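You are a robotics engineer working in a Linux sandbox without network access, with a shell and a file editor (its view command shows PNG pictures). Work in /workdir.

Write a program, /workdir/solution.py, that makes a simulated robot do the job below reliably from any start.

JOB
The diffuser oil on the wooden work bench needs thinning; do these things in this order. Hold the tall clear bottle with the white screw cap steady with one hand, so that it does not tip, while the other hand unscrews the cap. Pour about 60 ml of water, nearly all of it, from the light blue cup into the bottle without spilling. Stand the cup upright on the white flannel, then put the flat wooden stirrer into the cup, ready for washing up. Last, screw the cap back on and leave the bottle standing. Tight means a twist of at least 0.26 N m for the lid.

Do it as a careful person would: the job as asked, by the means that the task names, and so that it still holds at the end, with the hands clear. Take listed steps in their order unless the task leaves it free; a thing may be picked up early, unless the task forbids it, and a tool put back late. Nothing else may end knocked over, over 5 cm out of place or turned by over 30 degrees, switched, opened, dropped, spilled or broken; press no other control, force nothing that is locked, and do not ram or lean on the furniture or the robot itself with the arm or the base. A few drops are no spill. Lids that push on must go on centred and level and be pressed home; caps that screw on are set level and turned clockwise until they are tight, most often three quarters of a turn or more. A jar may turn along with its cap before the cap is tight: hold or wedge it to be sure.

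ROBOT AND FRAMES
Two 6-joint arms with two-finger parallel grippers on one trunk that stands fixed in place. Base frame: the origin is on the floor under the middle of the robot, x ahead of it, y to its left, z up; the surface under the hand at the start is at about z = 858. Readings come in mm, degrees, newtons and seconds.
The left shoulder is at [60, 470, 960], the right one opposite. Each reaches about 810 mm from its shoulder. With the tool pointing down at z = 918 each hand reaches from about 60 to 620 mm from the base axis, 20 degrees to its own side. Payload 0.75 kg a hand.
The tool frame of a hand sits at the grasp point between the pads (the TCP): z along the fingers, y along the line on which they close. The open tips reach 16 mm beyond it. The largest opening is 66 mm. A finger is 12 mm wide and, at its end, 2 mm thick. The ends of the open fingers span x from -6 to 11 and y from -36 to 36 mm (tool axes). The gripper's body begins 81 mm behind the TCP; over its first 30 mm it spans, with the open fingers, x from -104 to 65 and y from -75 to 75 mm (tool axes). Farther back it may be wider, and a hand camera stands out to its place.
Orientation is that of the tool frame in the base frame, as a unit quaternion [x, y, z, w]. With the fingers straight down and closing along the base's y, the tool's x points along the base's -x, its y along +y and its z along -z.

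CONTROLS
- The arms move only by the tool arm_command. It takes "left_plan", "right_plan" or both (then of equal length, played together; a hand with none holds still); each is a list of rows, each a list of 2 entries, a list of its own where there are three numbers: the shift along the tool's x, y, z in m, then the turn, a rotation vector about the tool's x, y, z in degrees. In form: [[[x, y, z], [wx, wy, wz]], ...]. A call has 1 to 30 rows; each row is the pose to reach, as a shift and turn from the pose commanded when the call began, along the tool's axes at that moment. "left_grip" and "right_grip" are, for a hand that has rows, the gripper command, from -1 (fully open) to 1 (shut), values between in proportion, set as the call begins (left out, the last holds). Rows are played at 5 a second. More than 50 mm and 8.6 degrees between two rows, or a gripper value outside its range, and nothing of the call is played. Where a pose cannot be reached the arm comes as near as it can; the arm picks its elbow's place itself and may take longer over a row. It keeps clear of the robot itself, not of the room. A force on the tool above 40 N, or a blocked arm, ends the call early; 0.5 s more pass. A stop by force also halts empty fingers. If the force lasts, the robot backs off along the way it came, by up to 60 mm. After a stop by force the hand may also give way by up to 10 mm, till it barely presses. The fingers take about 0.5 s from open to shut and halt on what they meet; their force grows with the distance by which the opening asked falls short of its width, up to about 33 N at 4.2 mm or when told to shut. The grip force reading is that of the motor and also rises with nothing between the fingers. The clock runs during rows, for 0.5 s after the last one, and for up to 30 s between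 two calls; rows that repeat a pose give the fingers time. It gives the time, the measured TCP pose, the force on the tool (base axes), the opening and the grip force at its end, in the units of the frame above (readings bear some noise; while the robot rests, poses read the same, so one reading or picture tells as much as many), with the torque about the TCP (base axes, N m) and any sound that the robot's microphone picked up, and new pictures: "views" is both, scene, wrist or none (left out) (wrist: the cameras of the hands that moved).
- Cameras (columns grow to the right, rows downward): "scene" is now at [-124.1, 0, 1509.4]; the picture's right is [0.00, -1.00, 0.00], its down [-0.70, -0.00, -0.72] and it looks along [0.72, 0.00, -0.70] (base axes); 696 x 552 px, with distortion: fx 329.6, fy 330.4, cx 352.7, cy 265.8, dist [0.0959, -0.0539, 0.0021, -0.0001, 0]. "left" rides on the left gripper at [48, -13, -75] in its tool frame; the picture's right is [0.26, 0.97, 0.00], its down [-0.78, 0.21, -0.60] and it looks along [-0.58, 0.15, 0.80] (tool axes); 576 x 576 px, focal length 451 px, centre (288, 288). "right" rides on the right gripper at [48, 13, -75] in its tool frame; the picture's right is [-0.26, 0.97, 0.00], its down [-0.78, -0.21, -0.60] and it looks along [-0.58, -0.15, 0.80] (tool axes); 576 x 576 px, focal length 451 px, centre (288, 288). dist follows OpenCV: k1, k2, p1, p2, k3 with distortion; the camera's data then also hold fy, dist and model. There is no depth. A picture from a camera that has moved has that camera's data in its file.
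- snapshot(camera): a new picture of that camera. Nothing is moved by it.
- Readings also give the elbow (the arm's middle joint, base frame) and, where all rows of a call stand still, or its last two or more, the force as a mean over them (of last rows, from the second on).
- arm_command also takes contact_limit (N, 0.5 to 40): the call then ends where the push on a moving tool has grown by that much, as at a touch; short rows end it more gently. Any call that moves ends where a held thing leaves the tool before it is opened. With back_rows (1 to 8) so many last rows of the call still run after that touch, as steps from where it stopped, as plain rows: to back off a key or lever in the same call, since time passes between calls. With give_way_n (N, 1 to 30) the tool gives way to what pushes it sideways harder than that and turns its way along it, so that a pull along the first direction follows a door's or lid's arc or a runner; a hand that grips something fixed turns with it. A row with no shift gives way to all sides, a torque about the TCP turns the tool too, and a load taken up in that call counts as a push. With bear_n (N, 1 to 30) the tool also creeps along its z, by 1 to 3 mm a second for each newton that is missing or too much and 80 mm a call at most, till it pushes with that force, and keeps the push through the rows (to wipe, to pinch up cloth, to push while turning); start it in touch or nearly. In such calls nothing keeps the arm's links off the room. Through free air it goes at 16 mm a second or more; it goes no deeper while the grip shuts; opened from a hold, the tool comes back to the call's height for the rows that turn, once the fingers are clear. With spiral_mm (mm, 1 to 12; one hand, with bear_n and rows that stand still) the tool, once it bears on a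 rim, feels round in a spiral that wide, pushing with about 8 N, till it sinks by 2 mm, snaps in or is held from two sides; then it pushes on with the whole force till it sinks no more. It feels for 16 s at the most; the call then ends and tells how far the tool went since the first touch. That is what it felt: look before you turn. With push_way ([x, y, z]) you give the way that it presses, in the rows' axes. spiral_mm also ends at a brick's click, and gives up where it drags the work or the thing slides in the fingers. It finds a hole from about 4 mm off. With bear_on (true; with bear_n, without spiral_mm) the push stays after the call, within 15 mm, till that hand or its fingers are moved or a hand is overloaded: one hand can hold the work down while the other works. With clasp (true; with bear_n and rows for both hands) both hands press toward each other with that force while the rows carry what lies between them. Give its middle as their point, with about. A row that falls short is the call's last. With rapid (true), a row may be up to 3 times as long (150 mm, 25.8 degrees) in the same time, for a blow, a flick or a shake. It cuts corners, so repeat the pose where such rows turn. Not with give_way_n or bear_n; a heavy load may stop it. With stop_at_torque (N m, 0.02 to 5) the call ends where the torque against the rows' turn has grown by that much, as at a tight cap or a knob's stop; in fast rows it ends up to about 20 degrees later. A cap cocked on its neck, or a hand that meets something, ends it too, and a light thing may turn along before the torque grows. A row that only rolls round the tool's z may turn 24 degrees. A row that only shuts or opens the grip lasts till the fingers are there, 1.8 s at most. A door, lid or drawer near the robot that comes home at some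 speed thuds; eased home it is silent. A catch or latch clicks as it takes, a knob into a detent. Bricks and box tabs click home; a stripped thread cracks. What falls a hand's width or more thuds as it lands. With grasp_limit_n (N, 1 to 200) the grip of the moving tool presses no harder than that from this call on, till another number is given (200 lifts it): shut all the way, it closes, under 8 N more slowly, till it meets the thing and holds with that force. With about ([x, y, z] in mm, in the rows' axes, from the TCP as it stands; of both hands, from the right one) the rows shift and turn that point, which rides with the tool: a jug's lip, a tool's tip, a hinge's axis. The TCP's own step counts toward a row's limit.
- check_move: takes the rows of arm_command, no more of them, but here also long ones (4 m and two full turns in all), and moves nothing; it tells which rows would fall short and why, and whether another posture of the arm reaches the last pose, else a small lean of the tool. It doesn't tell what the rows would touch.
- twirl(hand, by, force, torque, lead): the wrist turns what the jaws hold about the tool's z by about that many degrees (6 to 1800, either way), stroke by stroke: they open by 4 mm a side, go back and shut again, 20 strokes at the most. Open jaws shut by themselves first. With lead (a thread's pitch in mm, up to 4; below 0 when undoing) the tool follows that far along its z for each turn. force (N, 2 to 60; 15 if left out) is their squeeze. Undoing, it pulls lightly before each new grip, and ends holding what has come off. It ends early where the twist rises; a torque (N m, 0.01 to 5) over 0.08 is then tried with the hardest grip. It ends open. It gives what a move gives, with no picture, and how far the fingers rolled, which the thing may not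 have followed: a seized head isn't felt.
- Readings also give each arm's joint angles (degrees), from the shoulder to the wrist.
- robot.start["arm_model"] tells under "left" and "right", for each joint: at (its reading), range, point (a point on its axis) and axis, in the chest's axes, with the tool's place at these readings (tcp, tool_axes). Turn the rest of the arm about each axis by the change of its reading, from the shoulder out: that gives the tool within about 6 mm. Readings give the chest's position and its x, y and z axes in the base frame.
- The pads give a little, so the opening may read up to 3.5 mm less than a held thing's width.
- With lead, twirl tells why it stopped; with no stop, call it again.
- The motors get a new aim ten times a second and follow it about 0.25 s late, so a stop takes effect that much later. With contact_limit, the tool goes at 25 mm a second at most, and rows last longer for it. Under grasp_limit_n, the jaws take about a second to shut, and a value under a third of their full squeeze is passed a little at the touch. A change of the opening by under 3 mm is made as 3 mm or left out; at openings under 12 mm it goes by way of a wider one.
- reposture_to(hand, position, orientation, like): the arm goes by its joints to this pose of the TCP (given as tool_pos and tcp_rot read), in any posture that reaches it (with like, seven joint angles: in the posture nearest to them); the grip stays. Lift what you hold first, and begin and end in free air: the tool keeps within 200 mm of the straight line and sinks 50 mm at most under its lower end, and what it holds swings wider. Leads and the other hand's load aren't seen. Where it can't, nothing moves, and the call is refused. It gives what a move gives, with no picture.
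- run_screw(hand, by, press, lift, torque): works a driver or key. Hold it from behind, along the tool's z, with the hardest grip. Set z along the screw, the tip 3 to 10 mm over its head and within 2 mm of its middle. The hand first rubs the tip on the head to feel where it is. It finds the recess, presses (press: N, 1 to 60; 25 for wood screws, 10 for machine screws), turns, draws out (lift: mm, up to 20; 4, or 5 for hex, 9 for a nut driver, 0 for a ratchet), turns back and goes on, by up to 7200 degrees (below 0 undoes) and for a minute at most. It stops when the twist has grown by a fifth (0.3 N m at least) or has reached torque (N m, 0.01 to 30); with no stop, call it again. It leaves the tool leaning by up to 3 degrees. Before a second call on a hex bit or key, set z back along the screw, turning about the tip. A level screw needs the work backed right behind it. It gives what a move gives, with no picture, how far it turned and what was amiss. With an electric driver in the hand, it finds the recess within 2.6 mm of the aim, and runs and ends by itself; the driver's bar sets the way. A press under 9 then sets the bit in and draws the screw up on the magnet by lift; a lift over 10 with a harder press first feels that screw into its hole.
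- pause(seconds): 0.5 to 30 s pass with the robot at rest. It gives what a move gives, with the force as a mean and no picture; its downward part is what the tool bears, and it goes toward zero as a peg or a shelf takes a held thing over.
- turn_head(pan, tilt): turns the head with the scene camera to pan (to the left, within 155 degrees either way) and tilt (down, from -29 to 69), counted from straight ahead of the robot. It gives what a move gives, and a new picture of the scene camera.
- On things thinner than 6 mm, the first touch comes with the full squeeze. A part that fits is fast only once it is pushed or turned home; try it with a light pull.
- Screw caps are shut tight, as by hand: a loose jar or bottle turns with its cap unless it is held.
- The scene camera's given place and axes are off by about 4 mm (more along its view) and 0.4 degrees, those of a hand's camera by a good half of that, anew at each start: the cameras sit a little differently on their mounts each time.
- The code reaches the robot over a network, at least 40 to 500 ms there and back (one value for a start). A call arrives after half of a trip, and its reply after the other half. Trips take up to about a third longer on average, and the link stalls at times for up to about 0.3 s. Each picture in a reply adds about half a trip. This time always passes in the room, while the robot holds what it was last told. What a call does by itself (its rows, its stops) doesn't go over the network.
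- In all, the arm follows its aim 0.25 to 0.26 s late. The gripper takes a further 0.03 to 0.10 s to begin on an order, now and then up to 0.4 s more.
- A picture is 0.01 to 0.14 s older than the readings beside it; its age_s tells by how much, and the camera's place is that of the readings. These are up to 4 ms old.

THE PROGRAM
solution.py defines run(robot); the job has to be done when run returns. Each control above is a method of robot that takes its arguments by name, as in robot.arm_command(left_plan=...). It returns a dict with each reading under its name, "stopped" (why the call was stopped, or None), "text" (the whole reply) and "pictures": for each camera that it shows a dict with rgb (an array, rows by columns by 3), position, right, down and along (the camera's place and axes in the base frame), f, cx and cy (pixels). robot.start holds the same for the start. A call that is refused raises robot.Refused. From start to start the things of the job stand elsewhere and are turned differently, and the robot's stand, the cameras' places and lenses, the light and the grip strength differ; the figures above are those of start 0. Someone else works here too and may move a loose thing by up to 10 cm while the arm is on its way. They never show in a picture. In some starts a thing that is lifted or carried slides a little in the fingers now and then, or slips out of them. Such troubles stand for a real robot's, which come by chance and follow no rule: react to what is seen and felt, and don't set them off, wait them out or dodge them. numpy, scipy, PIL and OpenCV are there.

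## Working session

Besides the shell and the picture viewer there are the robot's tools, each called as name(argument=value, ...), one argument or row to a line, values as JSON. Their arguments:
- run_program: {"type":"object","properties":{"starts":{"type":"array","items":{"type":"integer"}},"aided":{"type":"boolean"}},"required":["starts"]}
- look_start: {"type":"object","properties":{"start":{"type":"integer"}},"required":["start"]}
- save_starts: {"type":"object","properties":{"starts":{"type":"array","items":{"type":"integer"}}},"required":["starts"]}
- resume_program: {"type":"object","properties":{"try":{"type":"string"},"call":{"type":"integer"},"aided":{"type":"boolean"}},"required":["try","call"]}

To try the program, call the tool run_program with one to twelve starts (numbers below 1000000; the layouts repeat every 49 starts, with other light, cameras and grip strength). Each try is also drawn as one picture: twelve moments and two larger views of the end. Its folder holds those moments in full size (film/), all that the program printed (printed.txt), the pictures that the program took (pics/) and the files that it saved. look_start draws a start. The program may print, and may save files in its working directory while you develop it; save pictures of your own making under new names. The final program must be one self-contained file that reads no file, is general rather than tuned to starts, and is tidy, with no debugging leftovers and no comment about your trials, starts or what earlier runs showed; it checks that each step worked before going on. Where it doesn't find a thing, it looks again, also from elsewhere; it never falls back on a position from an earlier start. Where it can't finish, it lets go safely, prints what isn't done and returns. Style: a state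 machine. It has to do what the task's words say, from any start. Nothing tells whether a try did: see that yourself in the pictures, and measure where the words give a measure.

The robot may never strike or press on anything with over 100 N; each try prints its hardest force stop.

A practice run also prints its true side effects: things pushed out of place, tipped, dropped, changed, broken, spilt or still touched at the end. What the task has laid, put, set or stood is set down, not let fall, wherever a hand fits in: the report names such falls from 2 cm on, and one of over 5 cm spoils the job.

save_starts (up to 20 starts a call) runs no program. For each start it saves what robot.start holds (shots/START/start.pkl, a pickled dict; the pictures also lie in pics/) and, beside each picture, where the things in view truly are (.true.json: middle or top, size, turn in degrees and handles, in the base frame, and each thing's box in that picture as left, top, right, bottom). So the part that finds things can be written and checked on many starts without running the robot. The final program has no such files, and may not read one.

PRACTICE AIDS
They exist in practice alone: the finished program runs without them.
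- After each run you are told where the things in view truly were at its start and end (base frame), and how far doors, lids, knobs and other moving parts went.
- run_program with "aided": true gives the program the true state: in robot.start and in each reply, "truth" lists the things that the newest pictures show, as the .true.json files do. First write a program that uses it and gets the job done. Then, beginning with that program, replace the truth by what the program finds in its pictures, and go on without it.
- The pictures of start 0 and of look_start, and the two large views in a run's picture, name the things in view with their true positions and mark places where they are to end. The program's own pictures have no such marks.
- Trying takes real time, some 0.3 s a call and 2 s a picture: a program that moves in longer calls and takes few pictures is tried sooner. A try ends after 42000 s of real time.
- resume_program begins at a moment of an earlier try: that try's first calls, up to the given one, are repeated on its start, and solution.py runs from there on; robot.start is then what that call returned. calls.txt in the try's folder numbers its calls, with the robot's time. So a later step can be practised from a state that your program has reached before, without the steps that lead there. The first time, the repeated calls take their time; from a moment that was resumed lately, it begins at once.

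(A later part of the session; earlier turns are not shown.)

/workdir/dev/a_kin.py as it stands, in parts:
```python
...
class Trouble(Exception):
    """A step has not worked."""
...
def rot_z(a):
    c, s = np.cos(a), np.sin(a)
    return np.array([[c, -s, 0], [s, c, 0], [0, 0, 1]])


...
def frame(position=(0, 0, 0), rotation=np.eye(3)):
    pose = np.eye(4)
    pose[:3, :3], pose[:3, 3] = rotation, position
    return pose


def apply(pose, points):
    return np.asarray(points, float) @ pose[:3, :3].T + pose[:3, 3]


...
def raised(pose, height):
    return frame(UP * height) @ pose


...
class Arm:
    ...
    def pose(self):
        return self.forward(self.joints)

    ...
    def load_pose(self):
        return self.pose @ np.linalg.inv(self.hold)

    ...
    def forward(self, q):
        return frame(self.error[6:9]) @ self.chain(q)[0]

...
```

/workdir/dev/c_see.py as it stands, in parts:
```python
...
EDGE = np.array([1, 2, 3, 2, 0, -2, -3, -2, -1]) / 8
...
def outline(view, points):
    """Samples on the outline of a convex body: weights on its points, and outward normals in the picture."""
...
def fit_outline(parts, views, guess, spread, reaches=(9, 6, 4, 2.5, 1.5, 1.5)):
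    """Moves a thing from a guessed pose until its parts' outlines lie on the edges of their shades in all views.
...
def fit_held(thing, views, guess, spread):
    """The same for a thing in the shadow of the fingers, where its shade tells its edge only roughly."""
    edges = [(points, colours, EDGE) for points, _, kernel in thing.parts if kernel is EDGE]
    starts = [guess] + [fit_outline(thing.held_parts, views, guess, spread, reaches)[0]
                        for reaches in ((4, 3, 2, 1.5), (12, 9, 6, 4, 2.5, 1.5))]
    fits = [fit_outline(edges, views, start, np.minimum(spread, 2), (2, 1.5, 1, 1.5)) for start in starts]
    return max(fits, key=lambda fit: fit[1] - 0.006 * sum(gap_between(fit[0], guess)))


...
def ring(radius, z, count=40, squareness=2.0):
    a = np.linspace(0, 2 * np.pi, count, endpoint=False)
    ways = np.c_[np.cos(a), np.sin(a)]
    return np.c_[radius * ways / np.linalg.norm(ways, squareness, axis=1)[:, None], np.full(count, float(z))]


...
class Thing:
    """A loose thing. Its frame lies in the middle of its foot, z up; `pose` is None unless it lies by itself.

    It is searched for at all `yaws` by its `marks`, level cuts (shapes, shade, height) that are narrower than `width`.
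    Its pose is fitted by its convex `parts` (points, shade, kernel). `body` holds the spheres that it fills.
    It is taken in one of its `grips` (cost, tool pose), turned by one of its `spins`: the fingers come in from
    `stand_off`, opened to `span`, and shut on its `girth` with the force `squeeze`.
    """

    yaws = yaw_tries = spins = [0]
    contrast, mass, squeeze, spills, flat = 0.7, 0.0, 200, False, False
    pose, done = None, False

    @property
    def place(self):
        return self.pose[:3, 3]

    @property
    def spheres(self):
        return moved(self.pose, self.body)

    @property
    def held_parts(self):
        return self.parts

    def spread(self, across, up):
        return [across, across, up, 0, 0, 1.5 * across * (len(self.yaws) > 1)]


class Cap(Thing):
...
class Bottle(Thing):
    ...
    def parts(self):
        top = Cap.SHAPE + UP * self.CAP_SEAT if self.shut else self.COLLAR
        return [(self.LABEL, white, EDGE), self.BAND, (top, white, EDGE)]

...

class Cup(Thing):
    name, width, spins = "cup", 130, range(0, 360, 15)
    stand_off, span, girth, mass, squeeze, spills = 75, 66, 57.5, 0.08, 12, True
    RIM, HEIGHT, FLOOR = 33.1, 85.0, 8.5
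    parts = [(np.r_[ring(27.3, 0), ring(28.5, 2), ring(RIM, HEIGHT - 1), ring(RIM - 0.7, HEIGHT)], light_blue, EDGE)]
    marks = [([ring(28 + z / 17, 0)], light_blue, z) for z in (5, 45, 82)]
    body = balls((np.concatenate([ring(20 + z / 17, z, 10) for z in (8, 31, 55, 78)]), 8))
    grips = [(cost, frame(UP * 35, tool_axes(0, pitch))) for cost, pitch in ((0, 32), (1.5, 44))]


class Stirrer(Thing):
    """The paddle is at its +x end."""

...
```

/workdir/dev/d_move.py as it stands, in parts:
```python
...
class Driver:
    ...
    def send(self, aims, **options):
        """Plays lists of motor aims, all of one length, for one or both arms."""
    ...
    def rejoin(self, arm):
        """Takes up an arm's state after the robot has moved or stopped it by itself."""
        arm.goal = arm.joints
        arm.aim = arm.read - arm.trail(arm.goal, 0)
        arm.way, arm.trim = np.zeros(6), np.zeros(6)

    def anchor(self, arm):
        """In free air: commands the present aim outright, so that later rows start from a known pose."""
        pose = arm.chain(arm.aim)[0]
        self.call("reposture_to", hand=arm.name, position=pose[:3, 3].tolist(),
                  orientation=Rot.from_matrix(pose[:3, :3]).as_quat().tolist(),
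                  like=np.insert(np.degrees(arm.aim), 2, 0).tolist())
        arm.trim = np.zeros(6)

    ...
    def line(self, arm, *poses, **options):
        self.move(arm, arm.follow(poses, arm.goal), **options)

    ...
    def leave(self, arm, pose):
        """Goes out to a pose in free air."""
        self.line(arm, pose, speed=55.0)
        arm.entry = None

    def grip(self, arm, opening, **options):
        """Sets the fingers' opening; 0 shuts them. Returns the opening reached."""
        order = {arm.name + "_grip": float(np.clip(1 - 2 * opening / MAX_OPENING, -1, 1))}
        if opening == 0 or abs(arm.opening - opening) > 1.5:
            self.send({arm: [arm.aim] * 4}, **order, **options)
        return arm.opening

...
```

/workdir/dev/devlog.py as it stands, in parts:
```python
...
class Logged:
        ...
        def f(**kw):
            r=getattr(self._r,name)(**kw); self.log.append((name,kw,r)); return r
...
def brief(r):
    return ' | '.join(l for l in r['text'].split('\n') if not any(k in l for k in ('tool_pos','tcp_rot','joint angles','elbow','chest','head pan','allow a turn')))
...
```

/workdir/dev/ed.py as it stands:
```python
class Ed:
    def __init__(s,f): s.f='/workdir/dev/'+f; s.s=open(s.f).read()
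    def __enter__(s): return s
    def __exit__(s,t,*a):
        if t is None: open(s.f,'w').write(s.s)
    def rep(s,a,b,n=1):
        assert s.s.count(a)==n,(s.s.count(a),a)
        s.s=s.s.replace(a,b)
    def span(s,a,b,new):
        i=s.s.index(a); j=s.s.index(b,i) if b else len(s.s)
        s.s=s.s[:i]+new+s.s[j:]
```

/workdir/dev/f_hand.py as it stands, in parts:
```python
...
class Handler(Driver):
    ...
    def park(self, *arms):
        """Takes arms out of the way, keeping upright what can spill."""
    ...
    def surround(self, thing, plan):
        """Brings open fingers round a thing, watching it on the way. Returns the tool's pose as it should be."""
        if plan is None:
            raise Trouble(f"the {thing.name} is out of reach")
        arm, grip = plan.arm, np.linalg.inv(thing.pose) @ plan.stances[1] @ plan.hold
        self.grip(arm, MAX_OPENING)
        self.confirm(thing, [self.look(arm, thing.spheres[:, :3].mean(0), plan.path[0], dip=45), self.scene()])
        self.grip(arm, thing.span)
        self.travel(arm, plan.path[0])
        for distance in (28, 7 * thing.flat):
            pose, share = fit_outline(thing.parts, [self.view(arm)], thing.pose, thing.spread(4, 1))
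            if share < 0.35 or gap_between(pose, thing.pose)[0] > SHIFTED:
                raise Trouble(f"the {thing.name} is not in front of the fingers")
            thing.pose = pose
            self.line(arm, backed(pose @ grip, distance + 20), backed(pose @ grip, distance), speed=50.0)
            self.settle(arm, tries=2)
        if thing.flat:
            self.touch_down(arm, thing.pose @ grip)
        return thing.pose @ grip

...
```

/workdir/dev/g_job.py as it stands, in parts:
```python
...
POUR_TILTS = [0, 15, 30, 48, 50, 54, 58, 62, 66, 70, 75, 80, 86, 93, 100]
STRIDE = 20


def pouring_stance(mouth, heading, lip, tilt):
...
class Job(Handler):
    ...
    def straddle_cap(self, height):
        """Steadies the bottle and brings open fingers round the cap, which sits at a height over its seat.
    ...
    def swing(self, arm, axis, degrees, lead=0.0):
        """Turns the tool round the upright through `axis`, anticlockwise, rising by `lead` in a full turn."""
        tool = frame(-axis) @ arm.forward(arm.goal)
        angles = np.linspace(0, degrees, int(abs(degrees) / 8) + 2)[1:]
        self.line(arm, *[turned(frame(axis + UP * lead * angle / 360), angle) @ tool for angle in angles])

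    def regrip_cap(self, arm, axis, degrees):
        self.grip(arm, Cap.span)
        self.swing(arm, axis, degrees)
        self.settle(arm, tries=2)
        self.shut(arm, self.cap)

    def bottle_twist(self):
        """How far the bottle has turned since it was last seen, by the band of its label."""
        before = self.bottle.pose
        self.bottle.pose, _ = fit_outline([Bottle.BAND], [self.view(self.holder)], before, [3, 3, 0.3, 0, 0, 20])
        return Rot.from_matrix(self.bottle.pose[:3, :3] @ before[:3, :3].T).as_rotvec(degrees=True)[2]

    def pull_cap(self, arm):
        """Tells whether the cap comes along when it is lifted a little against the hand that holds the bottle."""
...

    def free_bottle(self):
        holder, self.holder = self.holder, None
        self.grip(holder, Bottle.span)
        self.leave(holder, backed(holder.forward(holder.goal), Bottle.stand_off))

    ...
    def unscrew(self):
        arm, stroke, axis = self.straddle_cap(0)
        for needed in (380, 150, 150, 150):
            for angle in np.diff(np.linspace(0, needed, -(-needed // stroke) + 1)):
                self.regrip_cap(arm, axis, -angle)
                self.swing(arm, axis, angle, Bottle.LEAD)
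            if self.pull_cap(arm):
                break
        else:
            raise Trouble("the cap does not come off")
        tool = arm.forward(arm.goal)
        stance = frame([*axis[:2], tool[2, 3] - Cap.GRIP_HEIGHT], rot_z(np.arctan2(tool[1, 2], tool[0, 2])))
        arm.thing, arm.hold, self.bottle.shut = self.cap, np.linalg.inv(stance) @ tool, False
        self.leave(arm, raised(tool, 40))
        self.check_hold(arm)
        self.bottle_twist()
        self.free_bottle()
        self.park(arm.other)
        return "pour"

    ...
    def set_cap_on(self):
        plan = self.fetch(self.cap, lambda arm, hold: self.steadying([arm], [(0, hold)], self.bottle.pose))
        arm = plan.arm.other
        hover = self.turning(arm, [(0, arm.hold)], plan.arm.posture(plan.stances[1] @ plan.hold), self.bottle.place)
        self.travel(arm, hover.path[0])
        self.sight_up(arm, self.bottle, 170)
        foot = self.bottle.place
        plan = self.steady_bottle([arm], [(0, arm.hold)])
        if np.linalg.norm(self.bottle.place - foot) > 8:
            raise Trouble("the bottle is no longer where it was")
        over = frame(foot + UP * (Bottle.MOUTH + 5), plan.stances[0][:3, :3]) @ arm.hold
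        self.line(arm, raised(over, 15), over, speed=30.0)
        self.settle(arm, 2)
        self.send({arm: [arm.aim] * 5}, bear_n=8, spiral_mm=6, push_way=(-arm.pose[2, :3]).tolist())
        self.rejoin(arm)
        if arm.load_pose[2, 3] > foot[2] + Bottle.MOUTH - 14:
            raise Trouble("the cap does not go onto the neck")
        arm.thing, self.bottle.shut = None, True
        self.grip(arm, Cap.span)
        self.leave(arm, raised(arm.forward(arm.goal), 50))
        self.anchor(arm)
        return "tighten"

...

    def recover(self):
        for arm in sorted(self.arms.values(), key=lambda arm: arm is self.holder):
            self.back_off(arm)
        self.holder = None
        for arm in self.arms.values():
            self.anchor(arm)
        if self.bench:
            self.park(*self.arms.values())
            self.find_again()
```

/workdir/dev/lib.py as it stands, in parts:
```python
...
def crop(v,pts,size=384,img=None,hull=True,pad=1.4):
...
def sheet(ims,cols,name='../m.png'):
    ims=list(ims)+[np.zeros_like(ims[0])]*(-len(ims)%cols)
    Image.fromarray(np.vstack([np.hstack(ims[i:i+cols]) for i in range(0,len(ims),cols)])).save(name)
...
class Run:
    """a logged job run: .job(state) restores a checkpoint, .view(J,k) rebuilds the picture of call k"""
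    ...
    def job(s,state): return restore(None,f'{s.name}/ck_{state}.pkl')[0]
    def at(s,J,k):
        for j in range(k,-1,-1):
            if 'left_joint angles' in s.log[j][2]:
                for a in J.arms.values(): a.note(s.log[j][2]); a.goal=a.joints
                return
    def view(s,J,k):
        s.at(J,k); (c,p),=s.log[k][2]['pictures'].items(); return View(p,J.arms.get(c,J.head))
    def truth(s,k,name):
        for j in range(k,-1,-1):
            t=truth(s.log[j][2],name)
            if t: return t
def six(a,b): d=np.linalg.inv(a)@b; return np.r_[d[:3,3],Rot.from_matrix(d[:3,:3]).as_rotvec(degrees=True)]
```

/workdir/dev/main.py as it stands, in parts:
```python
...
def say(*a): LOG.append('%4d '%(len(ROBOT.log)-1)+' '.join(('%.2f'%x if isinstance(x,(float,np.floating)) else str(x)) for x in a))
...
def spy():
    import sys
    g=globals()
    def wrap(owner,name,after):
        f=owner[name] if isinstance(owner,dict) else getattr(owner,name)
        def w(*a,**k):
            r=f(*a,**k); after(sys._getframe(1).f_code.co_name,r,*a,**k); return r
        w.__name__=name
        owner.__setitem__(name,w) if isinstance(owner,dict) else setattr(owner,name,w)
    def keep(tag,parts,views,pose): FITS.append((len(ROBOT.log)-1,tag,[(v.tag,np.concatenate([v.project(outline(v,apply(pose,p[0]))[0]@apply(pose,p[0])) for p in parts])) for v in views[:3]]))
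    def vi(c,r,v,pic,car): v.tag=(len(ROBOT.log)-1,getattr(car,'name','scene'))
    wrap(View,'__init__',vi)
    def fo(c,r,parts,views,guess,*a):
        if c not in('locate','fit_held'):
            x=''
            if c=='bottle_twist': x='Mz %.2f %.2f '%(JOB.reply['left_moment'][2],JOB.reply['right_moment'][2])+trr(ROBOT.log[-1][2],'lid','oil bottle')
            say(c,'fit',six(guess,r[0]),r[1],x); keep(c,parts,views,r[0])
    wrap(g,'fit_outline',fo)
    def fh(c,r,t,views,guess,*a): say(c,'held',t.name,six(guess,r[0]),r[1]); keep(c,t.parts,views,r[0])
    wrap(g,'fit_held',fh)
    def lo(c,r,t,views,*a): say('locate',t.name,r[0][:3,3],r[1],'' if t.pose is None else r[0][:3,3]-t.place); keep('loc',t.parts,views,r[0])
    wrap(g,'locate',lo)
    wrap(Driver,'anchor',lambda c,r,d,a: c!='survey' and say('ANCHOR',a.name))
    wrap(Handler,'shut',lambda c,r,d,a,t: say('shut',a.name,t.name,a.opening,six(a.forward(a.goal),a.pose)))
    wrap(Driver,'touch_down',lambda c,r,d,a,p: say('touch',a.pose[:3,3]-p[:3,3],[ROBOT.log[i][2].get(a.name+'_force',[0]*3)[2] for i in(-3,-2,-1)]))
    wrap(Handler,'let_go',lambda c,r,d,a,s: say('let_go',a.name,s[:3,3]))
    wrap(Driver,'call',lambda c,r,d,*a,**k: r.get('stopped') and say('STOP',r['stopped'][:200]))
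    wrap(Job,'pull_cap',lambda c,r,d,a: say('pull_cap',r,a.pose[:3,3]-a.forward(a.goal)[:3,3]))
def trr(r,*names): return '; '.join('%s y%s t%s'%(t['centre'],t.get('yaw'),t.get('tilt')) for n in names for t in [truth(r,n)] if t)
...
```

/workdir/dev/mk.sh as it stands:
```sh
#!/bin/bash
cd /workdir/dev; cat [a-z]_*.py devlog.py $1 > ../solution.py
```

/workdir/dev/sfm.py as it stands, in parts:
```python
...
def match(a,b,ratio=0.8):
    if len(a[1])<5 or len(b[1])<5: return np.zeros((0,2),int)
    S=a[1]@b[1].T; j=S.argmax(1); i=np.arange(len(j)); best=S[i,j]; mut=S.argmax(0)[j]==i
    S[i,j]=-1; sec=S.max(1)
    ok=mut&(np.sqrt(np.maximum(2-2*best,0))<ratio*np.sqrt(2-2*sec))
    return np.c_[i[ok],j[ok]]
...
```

View /workdir/runs/027_start3/film.png

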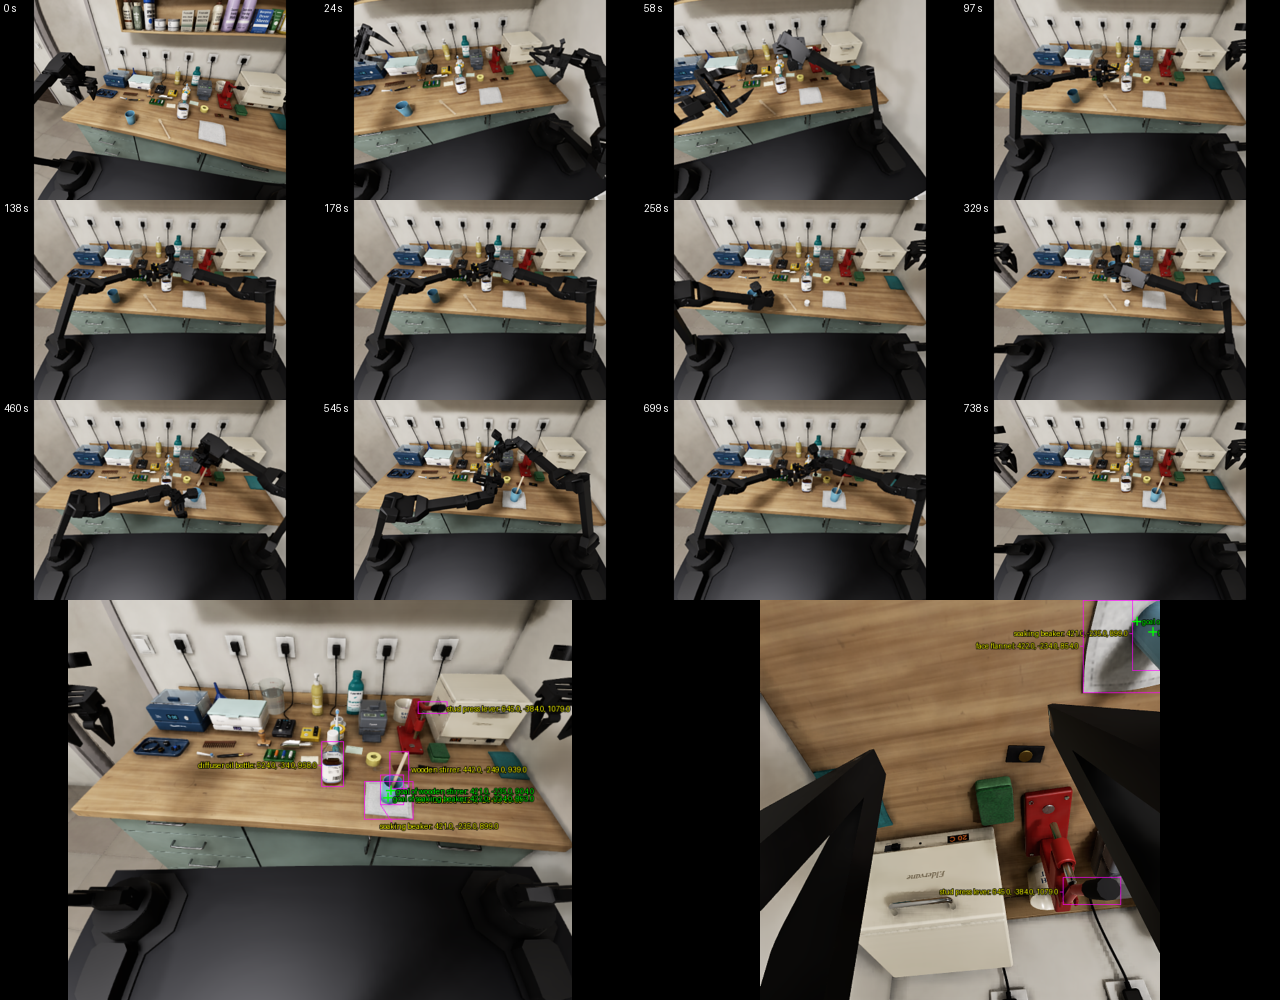

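```bash
cd /workdir/dev; python3 - <<'E'
from lib import *
R=Run('027_start3')
for k in range(31,46):
    n,kw,r=R.log[k]; print(k,n,r.get('clock'),r.get('right_tool_pos'),r.get('right_force'),r.get('left_tool_pos'),r.get('stopped'),[ (t['centre'],t['tilt']) for t in (truth(r,'lid'),truth(r,'oil bottle')) if t])
for k in range(31,40):
    if 'spiral_mm' in R.log[k][1]: print(brief(R.log[k][2]))
for name in ('025_start3','025_start1','025_start16','024_start30'):
    R=Run(name); print(name,[(k,r['left_moment'][2],r['right_moment'][2]) for k,(n,kw,r) in enumerate(R.log[:84]) if k>40 and n=='arm_command' and 'grasp_limit_n' in R.log[k-1][1]])
    print([(k,truth(r,'lid')['yaw'],truth(r,'oil bottle')['yaw']) for k,(n,kw,r) in enumerate(R.log[:90]) if truth(r,'lid') and truth(r,'oil bottle') and 'yaw' in truth(r,'lid')][-9:], [r.get('left_grip_force') for n,kw,r in R.log if kw.get('left_grip')==1][:2])
E
ls -la --time-style=full-iso ../runs/027_start3/pics | awk '{print $7,$9}' | head -20
```

```text
31 arm_command 571.2 [533.6, -38.2, 1130.1] [-9.3, -7.0, -2.8] [526.3, -33.7, 1025.1] None [([530.0, -34.0, 1110.0], 0), ([526.0, -37.0, 958.0], 0)]
32 arm_command 572.7 [530.2, -40.7, 1131.8] [27.4, 14.9, 8.7] [526.4, -33.7, 1025.1] None [([527.0, -37.0, 1112.0], 0), ([526.0, -37.0, 958.0], 0)]
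33 arm_command 575.0 [530.2, -41.4, 1107.6] [25.5, 14.7, 5.6] [526.4, -33.7, 1025.1] None [([526.0, -37.0, 1088.0], 1), ([526.0, -37.0, 958.0], 0)]
34 arm_command 576.2 [530.6, -41.5, 1103.2] [24.8, 13.1, 5.8] [526.4, -33.7, 1025.1] None [([526.0, -37.0, 1084.0], 0), ([526.0, -37.0, 958.0], 0)]
35 arm_command 596.8 [530.7, -44.7, 1073.1] [-10.1, -10.4, 8.8] [525.5, -35.5, 1027.8] None [([524.0, -39.0, 1056.0], 1), ([526.0, -38.0, 958.0], 1)]
36 arm_command 598.7 [533.7, -45.9, 1068.3] [0.5, -4.2, 11.5] [525.1, -35.6, 1027.9] None [([524.0, -39.0, 1056.0], 1), ([525.0, -38.0, 958.0], 1)]
37 arm_command 601.1 [527.1, -39.0, 1101.5] [-21.0, -13.6, -7.6] [525.5, -35.2, 1027.9] None [([525.0, -38.0, 1056.0], 1), ([526.0, -38.0, 958.0], 1)]
38 reposture_to 602.2 [529.4, -41.7, 1115.1] [-1.8, -0.3, -8.2] [525.6, -35.1, 1027.9] None [([525.0, -38.0, 1056.0], 1), ([526.0, -38.0, 958.0], 1)]
39 arm_command 604.0 [531.0, -40.5, 1130.1] [0.6, -0.4, -6.2] [525.6, -35.1, 1027.9] None [([525.0, -38.0, 1056.0], 1), ([526.0, -38.0, 958.0], 1)]
40 arm_command 606.6 [531.2, -39.7, 1075.8] [5.0, 2.0, 7.2] [525.7, -35.0, 1027.9] None [([525.0, -38.0, 1056.0], 0), ([526.0, -38.0, 958.0], 0)]
41 snapshot None None None None None [([525.0, -38.0, 1056.0], 0), ([526.0, -38.0, 958.0], 0)]
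42 arm_command 608.9 [528.7, -42.8, 1076.5] [21.7, 13.8, 3.8] [525.9, -34.9, 1027.9] None [([525.0, -38.0, 1056.0], 0), ([526.0, -38.0, 958.0], 0)]
43 arm_command 610.2 [530.4, -43.9, 1071.5] [-5.9, -1.9, 1.6] [525.9, -34.9, 1027.9] None [([525.0, -38.0, 1056.0], 0), ([526.0, -38.0, 958.0], 0)]
44 arm_command 612.1 [531.0, -44.2, 1070.5] [-8.4, -4.0, 0.0] [526.0, -34.8, 1027.9] None [([526.0, -38.0, 1056.0], 0), ([526.0, -38.0, 958.0], 0)]
45 snapshot None None None None None [([526.0, -38.0, 1056.0], 0), ([526.0, -38.0, 958.0], 0)]
clock: 596.8 | left_force: [-5.6, 4.8, 3.1] | left_mean force: [-9.97, 7.88, 3.05] | left_moment: [-0.09, 0.07, -0.14] | left_grip_width: 32.3 | left_grip_force: 33.1 | right_force: [-10.1, -10.4, 8.8] | right_mean force: [7.42, 1.68, 12.27] | right_moment: [-0.18, 0.24, 0.35] | right_grip_width: 34.9 | right_grip_force: 32.5 | the right tool went since the first touch: [-1.8, -1.4, -0.4]
025_start3 [(46, 0.1, -0.29), (50, 0.13, -0.32), (55, 0.1, -0.34), (61, 0.03, -0.31), (67, 0.04, -0.31), (73, 0.12, -0.29), (79, 0.13, -0.26)]
[(81, -154.0, -173.0), (82, -154.0, -173.0), (83, -154.0, -173.0), (84, -154.0, -173.0), (85, -154.0, -173.0), (86, -154.0, -173.0), (87, 136.0, -173.0), (88, 136.0, -173.0), (89, 136.0, -173.0)] [33.1, 10.1]
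025_start1 [(47, -0.23, -0.2), (52, -0.3, -0.23), (57, -0.23, -0.3), (62, -0.2, 0.06), (67, -1.11, 0.51)]
[(81, -14.0, 40.0), (82, -14.0, 40.0), (83, -14.0, 40.0), (84, -14.0, 40.0), (85, -14.0, 40.0), (86, -14.0, 40.0), (87, -14.0, 40.0), (88, -14.0, 40.0), (89, -14.0, 40.0)] [33.0, 32.8]
025_start16 [(58, 0.13, 0.36), (66, -0.2, 0.38), (71, -0.18, 0.27), (76, -0.15, 0.29), (81, -0.15, 0.16)]
[(81, 109.0, 95.0), (82, 109.0, 95.0), (83, 109.0, 95.0), (84, 109.0, 95.0), (85, 109.0, 95.0), (86, 109.0, 95.0), (87, 109.0, 95.0), (88, 109.0, 95.0), (89, 119.0, 95.0)] [33.1, 33.1]
024_start30 [(47, -0.13, 0.11), (53, -0.17, -0.04), (59, -0.15, 0.14), (63, -0.07, 0.07), (69, -0.11, 0.02)]
[(81, -26.0, -93.0), (82, -26.0, -93.0), (83, -26.0, -93.0), (84, -26.0, -93.0), (85, -26.0, -93.0), (86, -26.0, -93.0), (87, -26.0, -93.0), (88, -26.0, -93.0), (89, -26.0, -93.0)] [32.9, 33.3]
 
07:51:52.494603475 .
07:56:17.218523231 ..
00:00:00.000000000 248_right.json
00:00:00.000000000 248_right.png
00:00:00.000000000 249_scene.json
00:00:00.000000000 249_scene.png
00:00:00.000000000 252_right.json
00:00:00.000000000 252_right.png
00:00:00.000000000 254_right.json
00:00:00.000000000 254_right.png
00:00:00.000000000 258_right.json
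00:00:00.000000000 258_right.png
00:00:00.000000000 262_left.json
00:00:00.000000000 262_left.png
00:00:00.000000000 265_left.json
00:00:00.000000000 265_left.png
00:00:00.000000000 266_scene.json
00:00:00.000000000 266_scene.png
00:00:00.000000000 267_right.json
```

```bash
cd /workdir/dev; cat > t7.py <<'E'
from lib import *
import re
OLD=[(np.r_[ring(27.3, 0), ring(32.7,85.5)], light_blue, EDGE)]; ims=[]
for name in ('025_start1','025_start3','025_start16','024_start30'):
    R=Run(name); J=R.job('pour'); L=open(f'/workdir/runs/{name}/say.txt').read().split('\n')
    for i,l in enumerate(L):
        m=re.match(r' *(\d+) (shut (\w+) cup)',l)
        if not m: continue
        k=int(m[1]); ks=[j for j in range(k) if R.log[j][0]=='snapshot']
        a=J.arms[m[3]]; V=[R.view(J,j) for j in ks[-3:]]; t=R.truth(ks[-1],'beaker'); R.at(J,k)
        def G(t): return frame([*t['centre'][:2],t['foot_top_z'][0]],rot_z(np.arctan2(a.pose[1,2],a.pose[0,2])))
        g=G(t); f=lambda r:'%s %.2f'%(six(g,r[0])[:3],r[1])
        print(name,k)
        for v in V[1:]:
            print('   old',f(fit_outline(OLD,[v],g,[4,4,1,0,0,0])),' new',f(fit_outline(Cup.parts,[v],g,[4,4,1,0,0,0])),' two',f(fit_held(J.cup,[v],g,[4,4,1,0,0,0])))
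        ims.append(crop(v,apply(fit_outline(Cup.parts,[v],g,[4,4,1,0,0,0])[0],Cup.parts[0][0]),size=250))
        v=R.view(J,k+2); g=G(R.truth(k+2,'beaker')); r=fit_held(J.cup,[v],g,[6,2,6,.3,6,.3]); print('   held',f(r),six(g,r[0])[3:],R.truth(k+2,'beaker')['tilt'])
        ims.append(crop(v,apply(r[0],Cup.parts[0][0]),size=250))
sheet(ims[::2]+ims[1::2],6)
E
python3 t7.py
```

```text
025_start1 95
   old [-3.8  1.5  5.5] 0.98  new [-1.8  1.6  6.2] 0.80  two [-2.5  1.4  5.4] 0.66
   old [-3.1  2.   4.6] 0.94  new [-3.4  1.5  4.9] 0.78  two [-3.2  1.7  4.8] 0.72
   held [-0.8  2.1  2.9] 0.78 [0.4 1.1 0.1] 1
025_start3 107
   old [3.9 0.3 0.2] 0.83  new [7.2 0.6 1. ] 0.79  two [ 1.3 -1.  -0.4] 0.80
   old [2.9 0.5 0.4] 0.69  new [4.2 0.4 1.7] 0.64  two [ 1.  -1.  -0.2] 0.85
   held [ 1.6 -0.2 -2.3] 0.87 [ 0.1  0.6 -0. ] 0
025_start3 134
   old [2.1 0.8 1.4] 0.88  new [5.1 0.6 2.4] 0.72  two [ 1.9 -0.   1. ] 0.95
   old [3.7 1.  2.7] 0.91  new [5.  0.6 4. ] 0.88  two [ 1.1 -0.3  1.9] 0.86
   held [ 1.2  0.6 -0.4] 0.86 [ 0.2 -1.3  0. ] 0
025_start16 107
   old [-2.6 -1.8 -5. ] 0.90  new [-1.7 -1.1 -4.3] 0.57  two [-3.3 -1.4 -4.7] 0.81
   old [-2.5 -1.8 -5.8] 0.87  new [ 0.5 -1.5 -3.6] 0.67  two [-1.2 -1.5 -4.3] 0.69
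   held [-2.  -0.1 -6.2] 0.68 [ 1.8 -0.4  0.3] 0
025_start16 144
   old [-2.6  1.3  3.3] 0.79  new [ 2.7  0.6 -2.6] 0.94  two [-0.2  0.4 -3. ] 0.82
   old [ 1.4  1.3 -3.3] 0.84  new [ 3.   0.8 -1.9] 0.81  two [ 1.9  0.7 -2.7] 0.64
   held [-0.   0.6 -1.3] 0.47 [0.4 0.2 0. ] 0
024_start30 101
   old [1.  4.6 0.9] 0.96  new [4.9 4.9 1.7] 0.87  two [1.4 4.3 0.9] 0.80
   old [3.8 5.1 1.7] 0.75  new [5.2 4.9 2.9] 0.69  two [2.1 4.2 1.4] 0.83
   held [2.4 4.6 0.5] 0.80 [ 1.2 -1.4  0.1] 0
```

View /workdir/m.png

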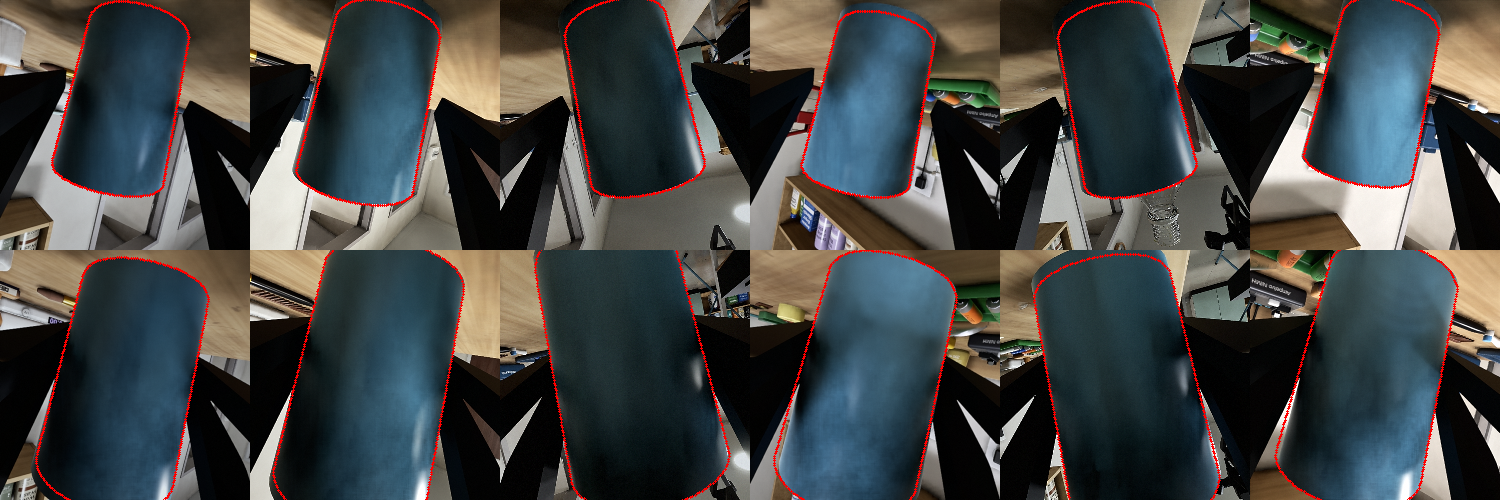

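```bash
cd /workdir/dev; cat > /tmp/e2.py <<'E'
import sys; sys.path.insert(0,'/workdir/dev')
from ed import Ed
with Ed('c_see.py') as e:
    e.rep("    edges = [(points, colours, EDGE) for points, _, kernel in thing.parts if kernel is EDGE]\n","    edges = [(shape, colours, EDGE) for shape in thing.shapes]\n")
    e.rep('''    def spread(self, across, up):''','''    @property
    def shapes(self):
        return [points for points, _, kernel in self.parts if kernel is EDGE]

    def fit_near(self, view):
        return fit_outline(self.parts, [view], self.pose, self.spread(4, 1))

    def spread(self, across, up):''')
    e.rep('''class Cup(Thing):
''','''class Cup(Thing):
    """Its glossy wall looks blue only a little inside its true outline."""

''')
    e.rep("    parts = [(np.r_[ring(27.3, 0), ring(28.5, 2), ring(RIM, HEIGHT - 1), ring(RIM - 0.7, HEIGHT)], light_blue, EDGE)]\n",
      "    shapes = [np.r_[ring(27.3, 0), ring(28.5, 2), ring(RIM, HEIGHT - 1), ring(RIM - 0.7, HEIGHT)]]\n    parts = [(np.r_[ring(27.3, 0), ring(32.7, HEIGHT + 0.5)], light_blue, EDGE)]\n")
    e.rep('''((0, 32), (1.5, 44))]
''','''((0, 32), (1.5, 44))]

    def fit_near(self, view):
        return fit_held(self, [view], self.pose, self.spread(4, 1))
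''')
with Ed('f_hand.py') as e:
    e.rep("fit_outline(thing.parts, [self.view(arm)], thing.pose, thing.spread(4, 1))","thing.fit_near(self.view(arm))")
with Ed('g_job.py') as e:
    e.rep("STRIDE = 20\n","STRIDE = 20\nTIGHT = 0.26\n")
    e.span("    def bottle_twist(","    def free_bottle",'''    def stride(self, arm, axis, lead=0.0):
        """Turns the tool one stride clockwise. Returns the twist read against it, the joints' friction included."""
        self.swing(arm, axis, -STRIDE, lead)
        return self.reply[arm.name + "_moment"][2]

    def shift_cap(self, arm, height):
        """Moves the cap up or down, and tells whether it went along against the hand that holds the bottle."""
        before = arm.pose[2, 3] - self.holder.pose[2, 3]
        self.line(arm, raised(arm.forward(arm.goal), height), speed=20.0)
        return (arm.pose[2, 3] - self.holder.pose[2, 3] - before) / height > 0.6

''')
    e.rep("for needed in (380, 150, 150, 150):","for needed in (320, 150, 150, 150):")
    e.rep('''            if self.pull_cap(arm):
                break
''','''            if self.shift_cap(arm, 12):
                break
            self.shift_cap(arm, -12)
''')
    e.rep("        self.bottle_twist()\n        self.free_bottle()","        self.free_bottle()")
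    e.span("        self.send({arm: [arm.aim] * 5}, bear_n","    def recover(",'''        if not (self.shift_cap(arm, -15) and self.shift_cap(arm, -11)):
            self.send({arm: [arm.aim] * 5}, bear_n=8, spiral_mm=6, push_way=(-arm.pose[2, :3]).tolist())
            self.rejoin(arm)
            self.anchor(arm)
        if arm.load_pose[2, 3] > foot[2] + Bottle.MOUTH - 14:
            raise Trouble("the cap does not go onto the neck")
        arm.thing, self.bottle.shut = None, True
        self.grip(arm, Cap.span)
        self.leave(arm, raised(arm.forward(arm.goal), 50))
        return "tighten"

    def tighten(self):
        """Turns the cap in strides until, grip after grip, it takes the tight twist more than open fingers do."""
        arm, stroke, axis = self.straddle_cap(Bottle.LEAD)
        idle = {angle: self.stride(arm, axis) for angle in range(STRIDE, stroke + 1, STRIDE)}
        angle, total, firm = stroke, 0, 0
        while firm < 4 or total < 320:
            if total > 800:
                raise Trouble("the cap does not get tight")
            if angle == stroke or (firm and total > 200):
                self.regrip_cap(arm, axis, angle)
                angle = 0
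            angle, total = angle + STRIDE, total + STRIDE
            twist = self.stride(arm, axis, Bottle.LEAD * (total < 300)) - idle[angle]
            firm = firm + 1 if twist > TIGHT else max(firm - 1, 0)
        self.grip(arm, Cap.span)
        self.swing(arm, axis, angle)
        self.leave(arm, raised(arm.forward(arm.goal), 56))
        self.free_bottle()
        self.park(arm, arm.other)
        return None

''')
with Ed('main.py') as e:
    e.rep("wrap(Job,'pull_cap',lambda c,r,d,a: say('pull_cap',r,","wrap(Job,'stride',lambda c,r,d,a,*x: say('stride',r,d.reply[a.other.name+'_moment'][2],trr(d.reply,'lid','oil bottle')))\n    wrap(Job,'shift_cap',lambda c,r,d,a,h: say('shift_cap',h,r,")
E
python3 /tmp/e2.py && echo '{}' > par.txt && ./mk.sh main.py && python3 -c "import lib"
```

```text
(no output)
```

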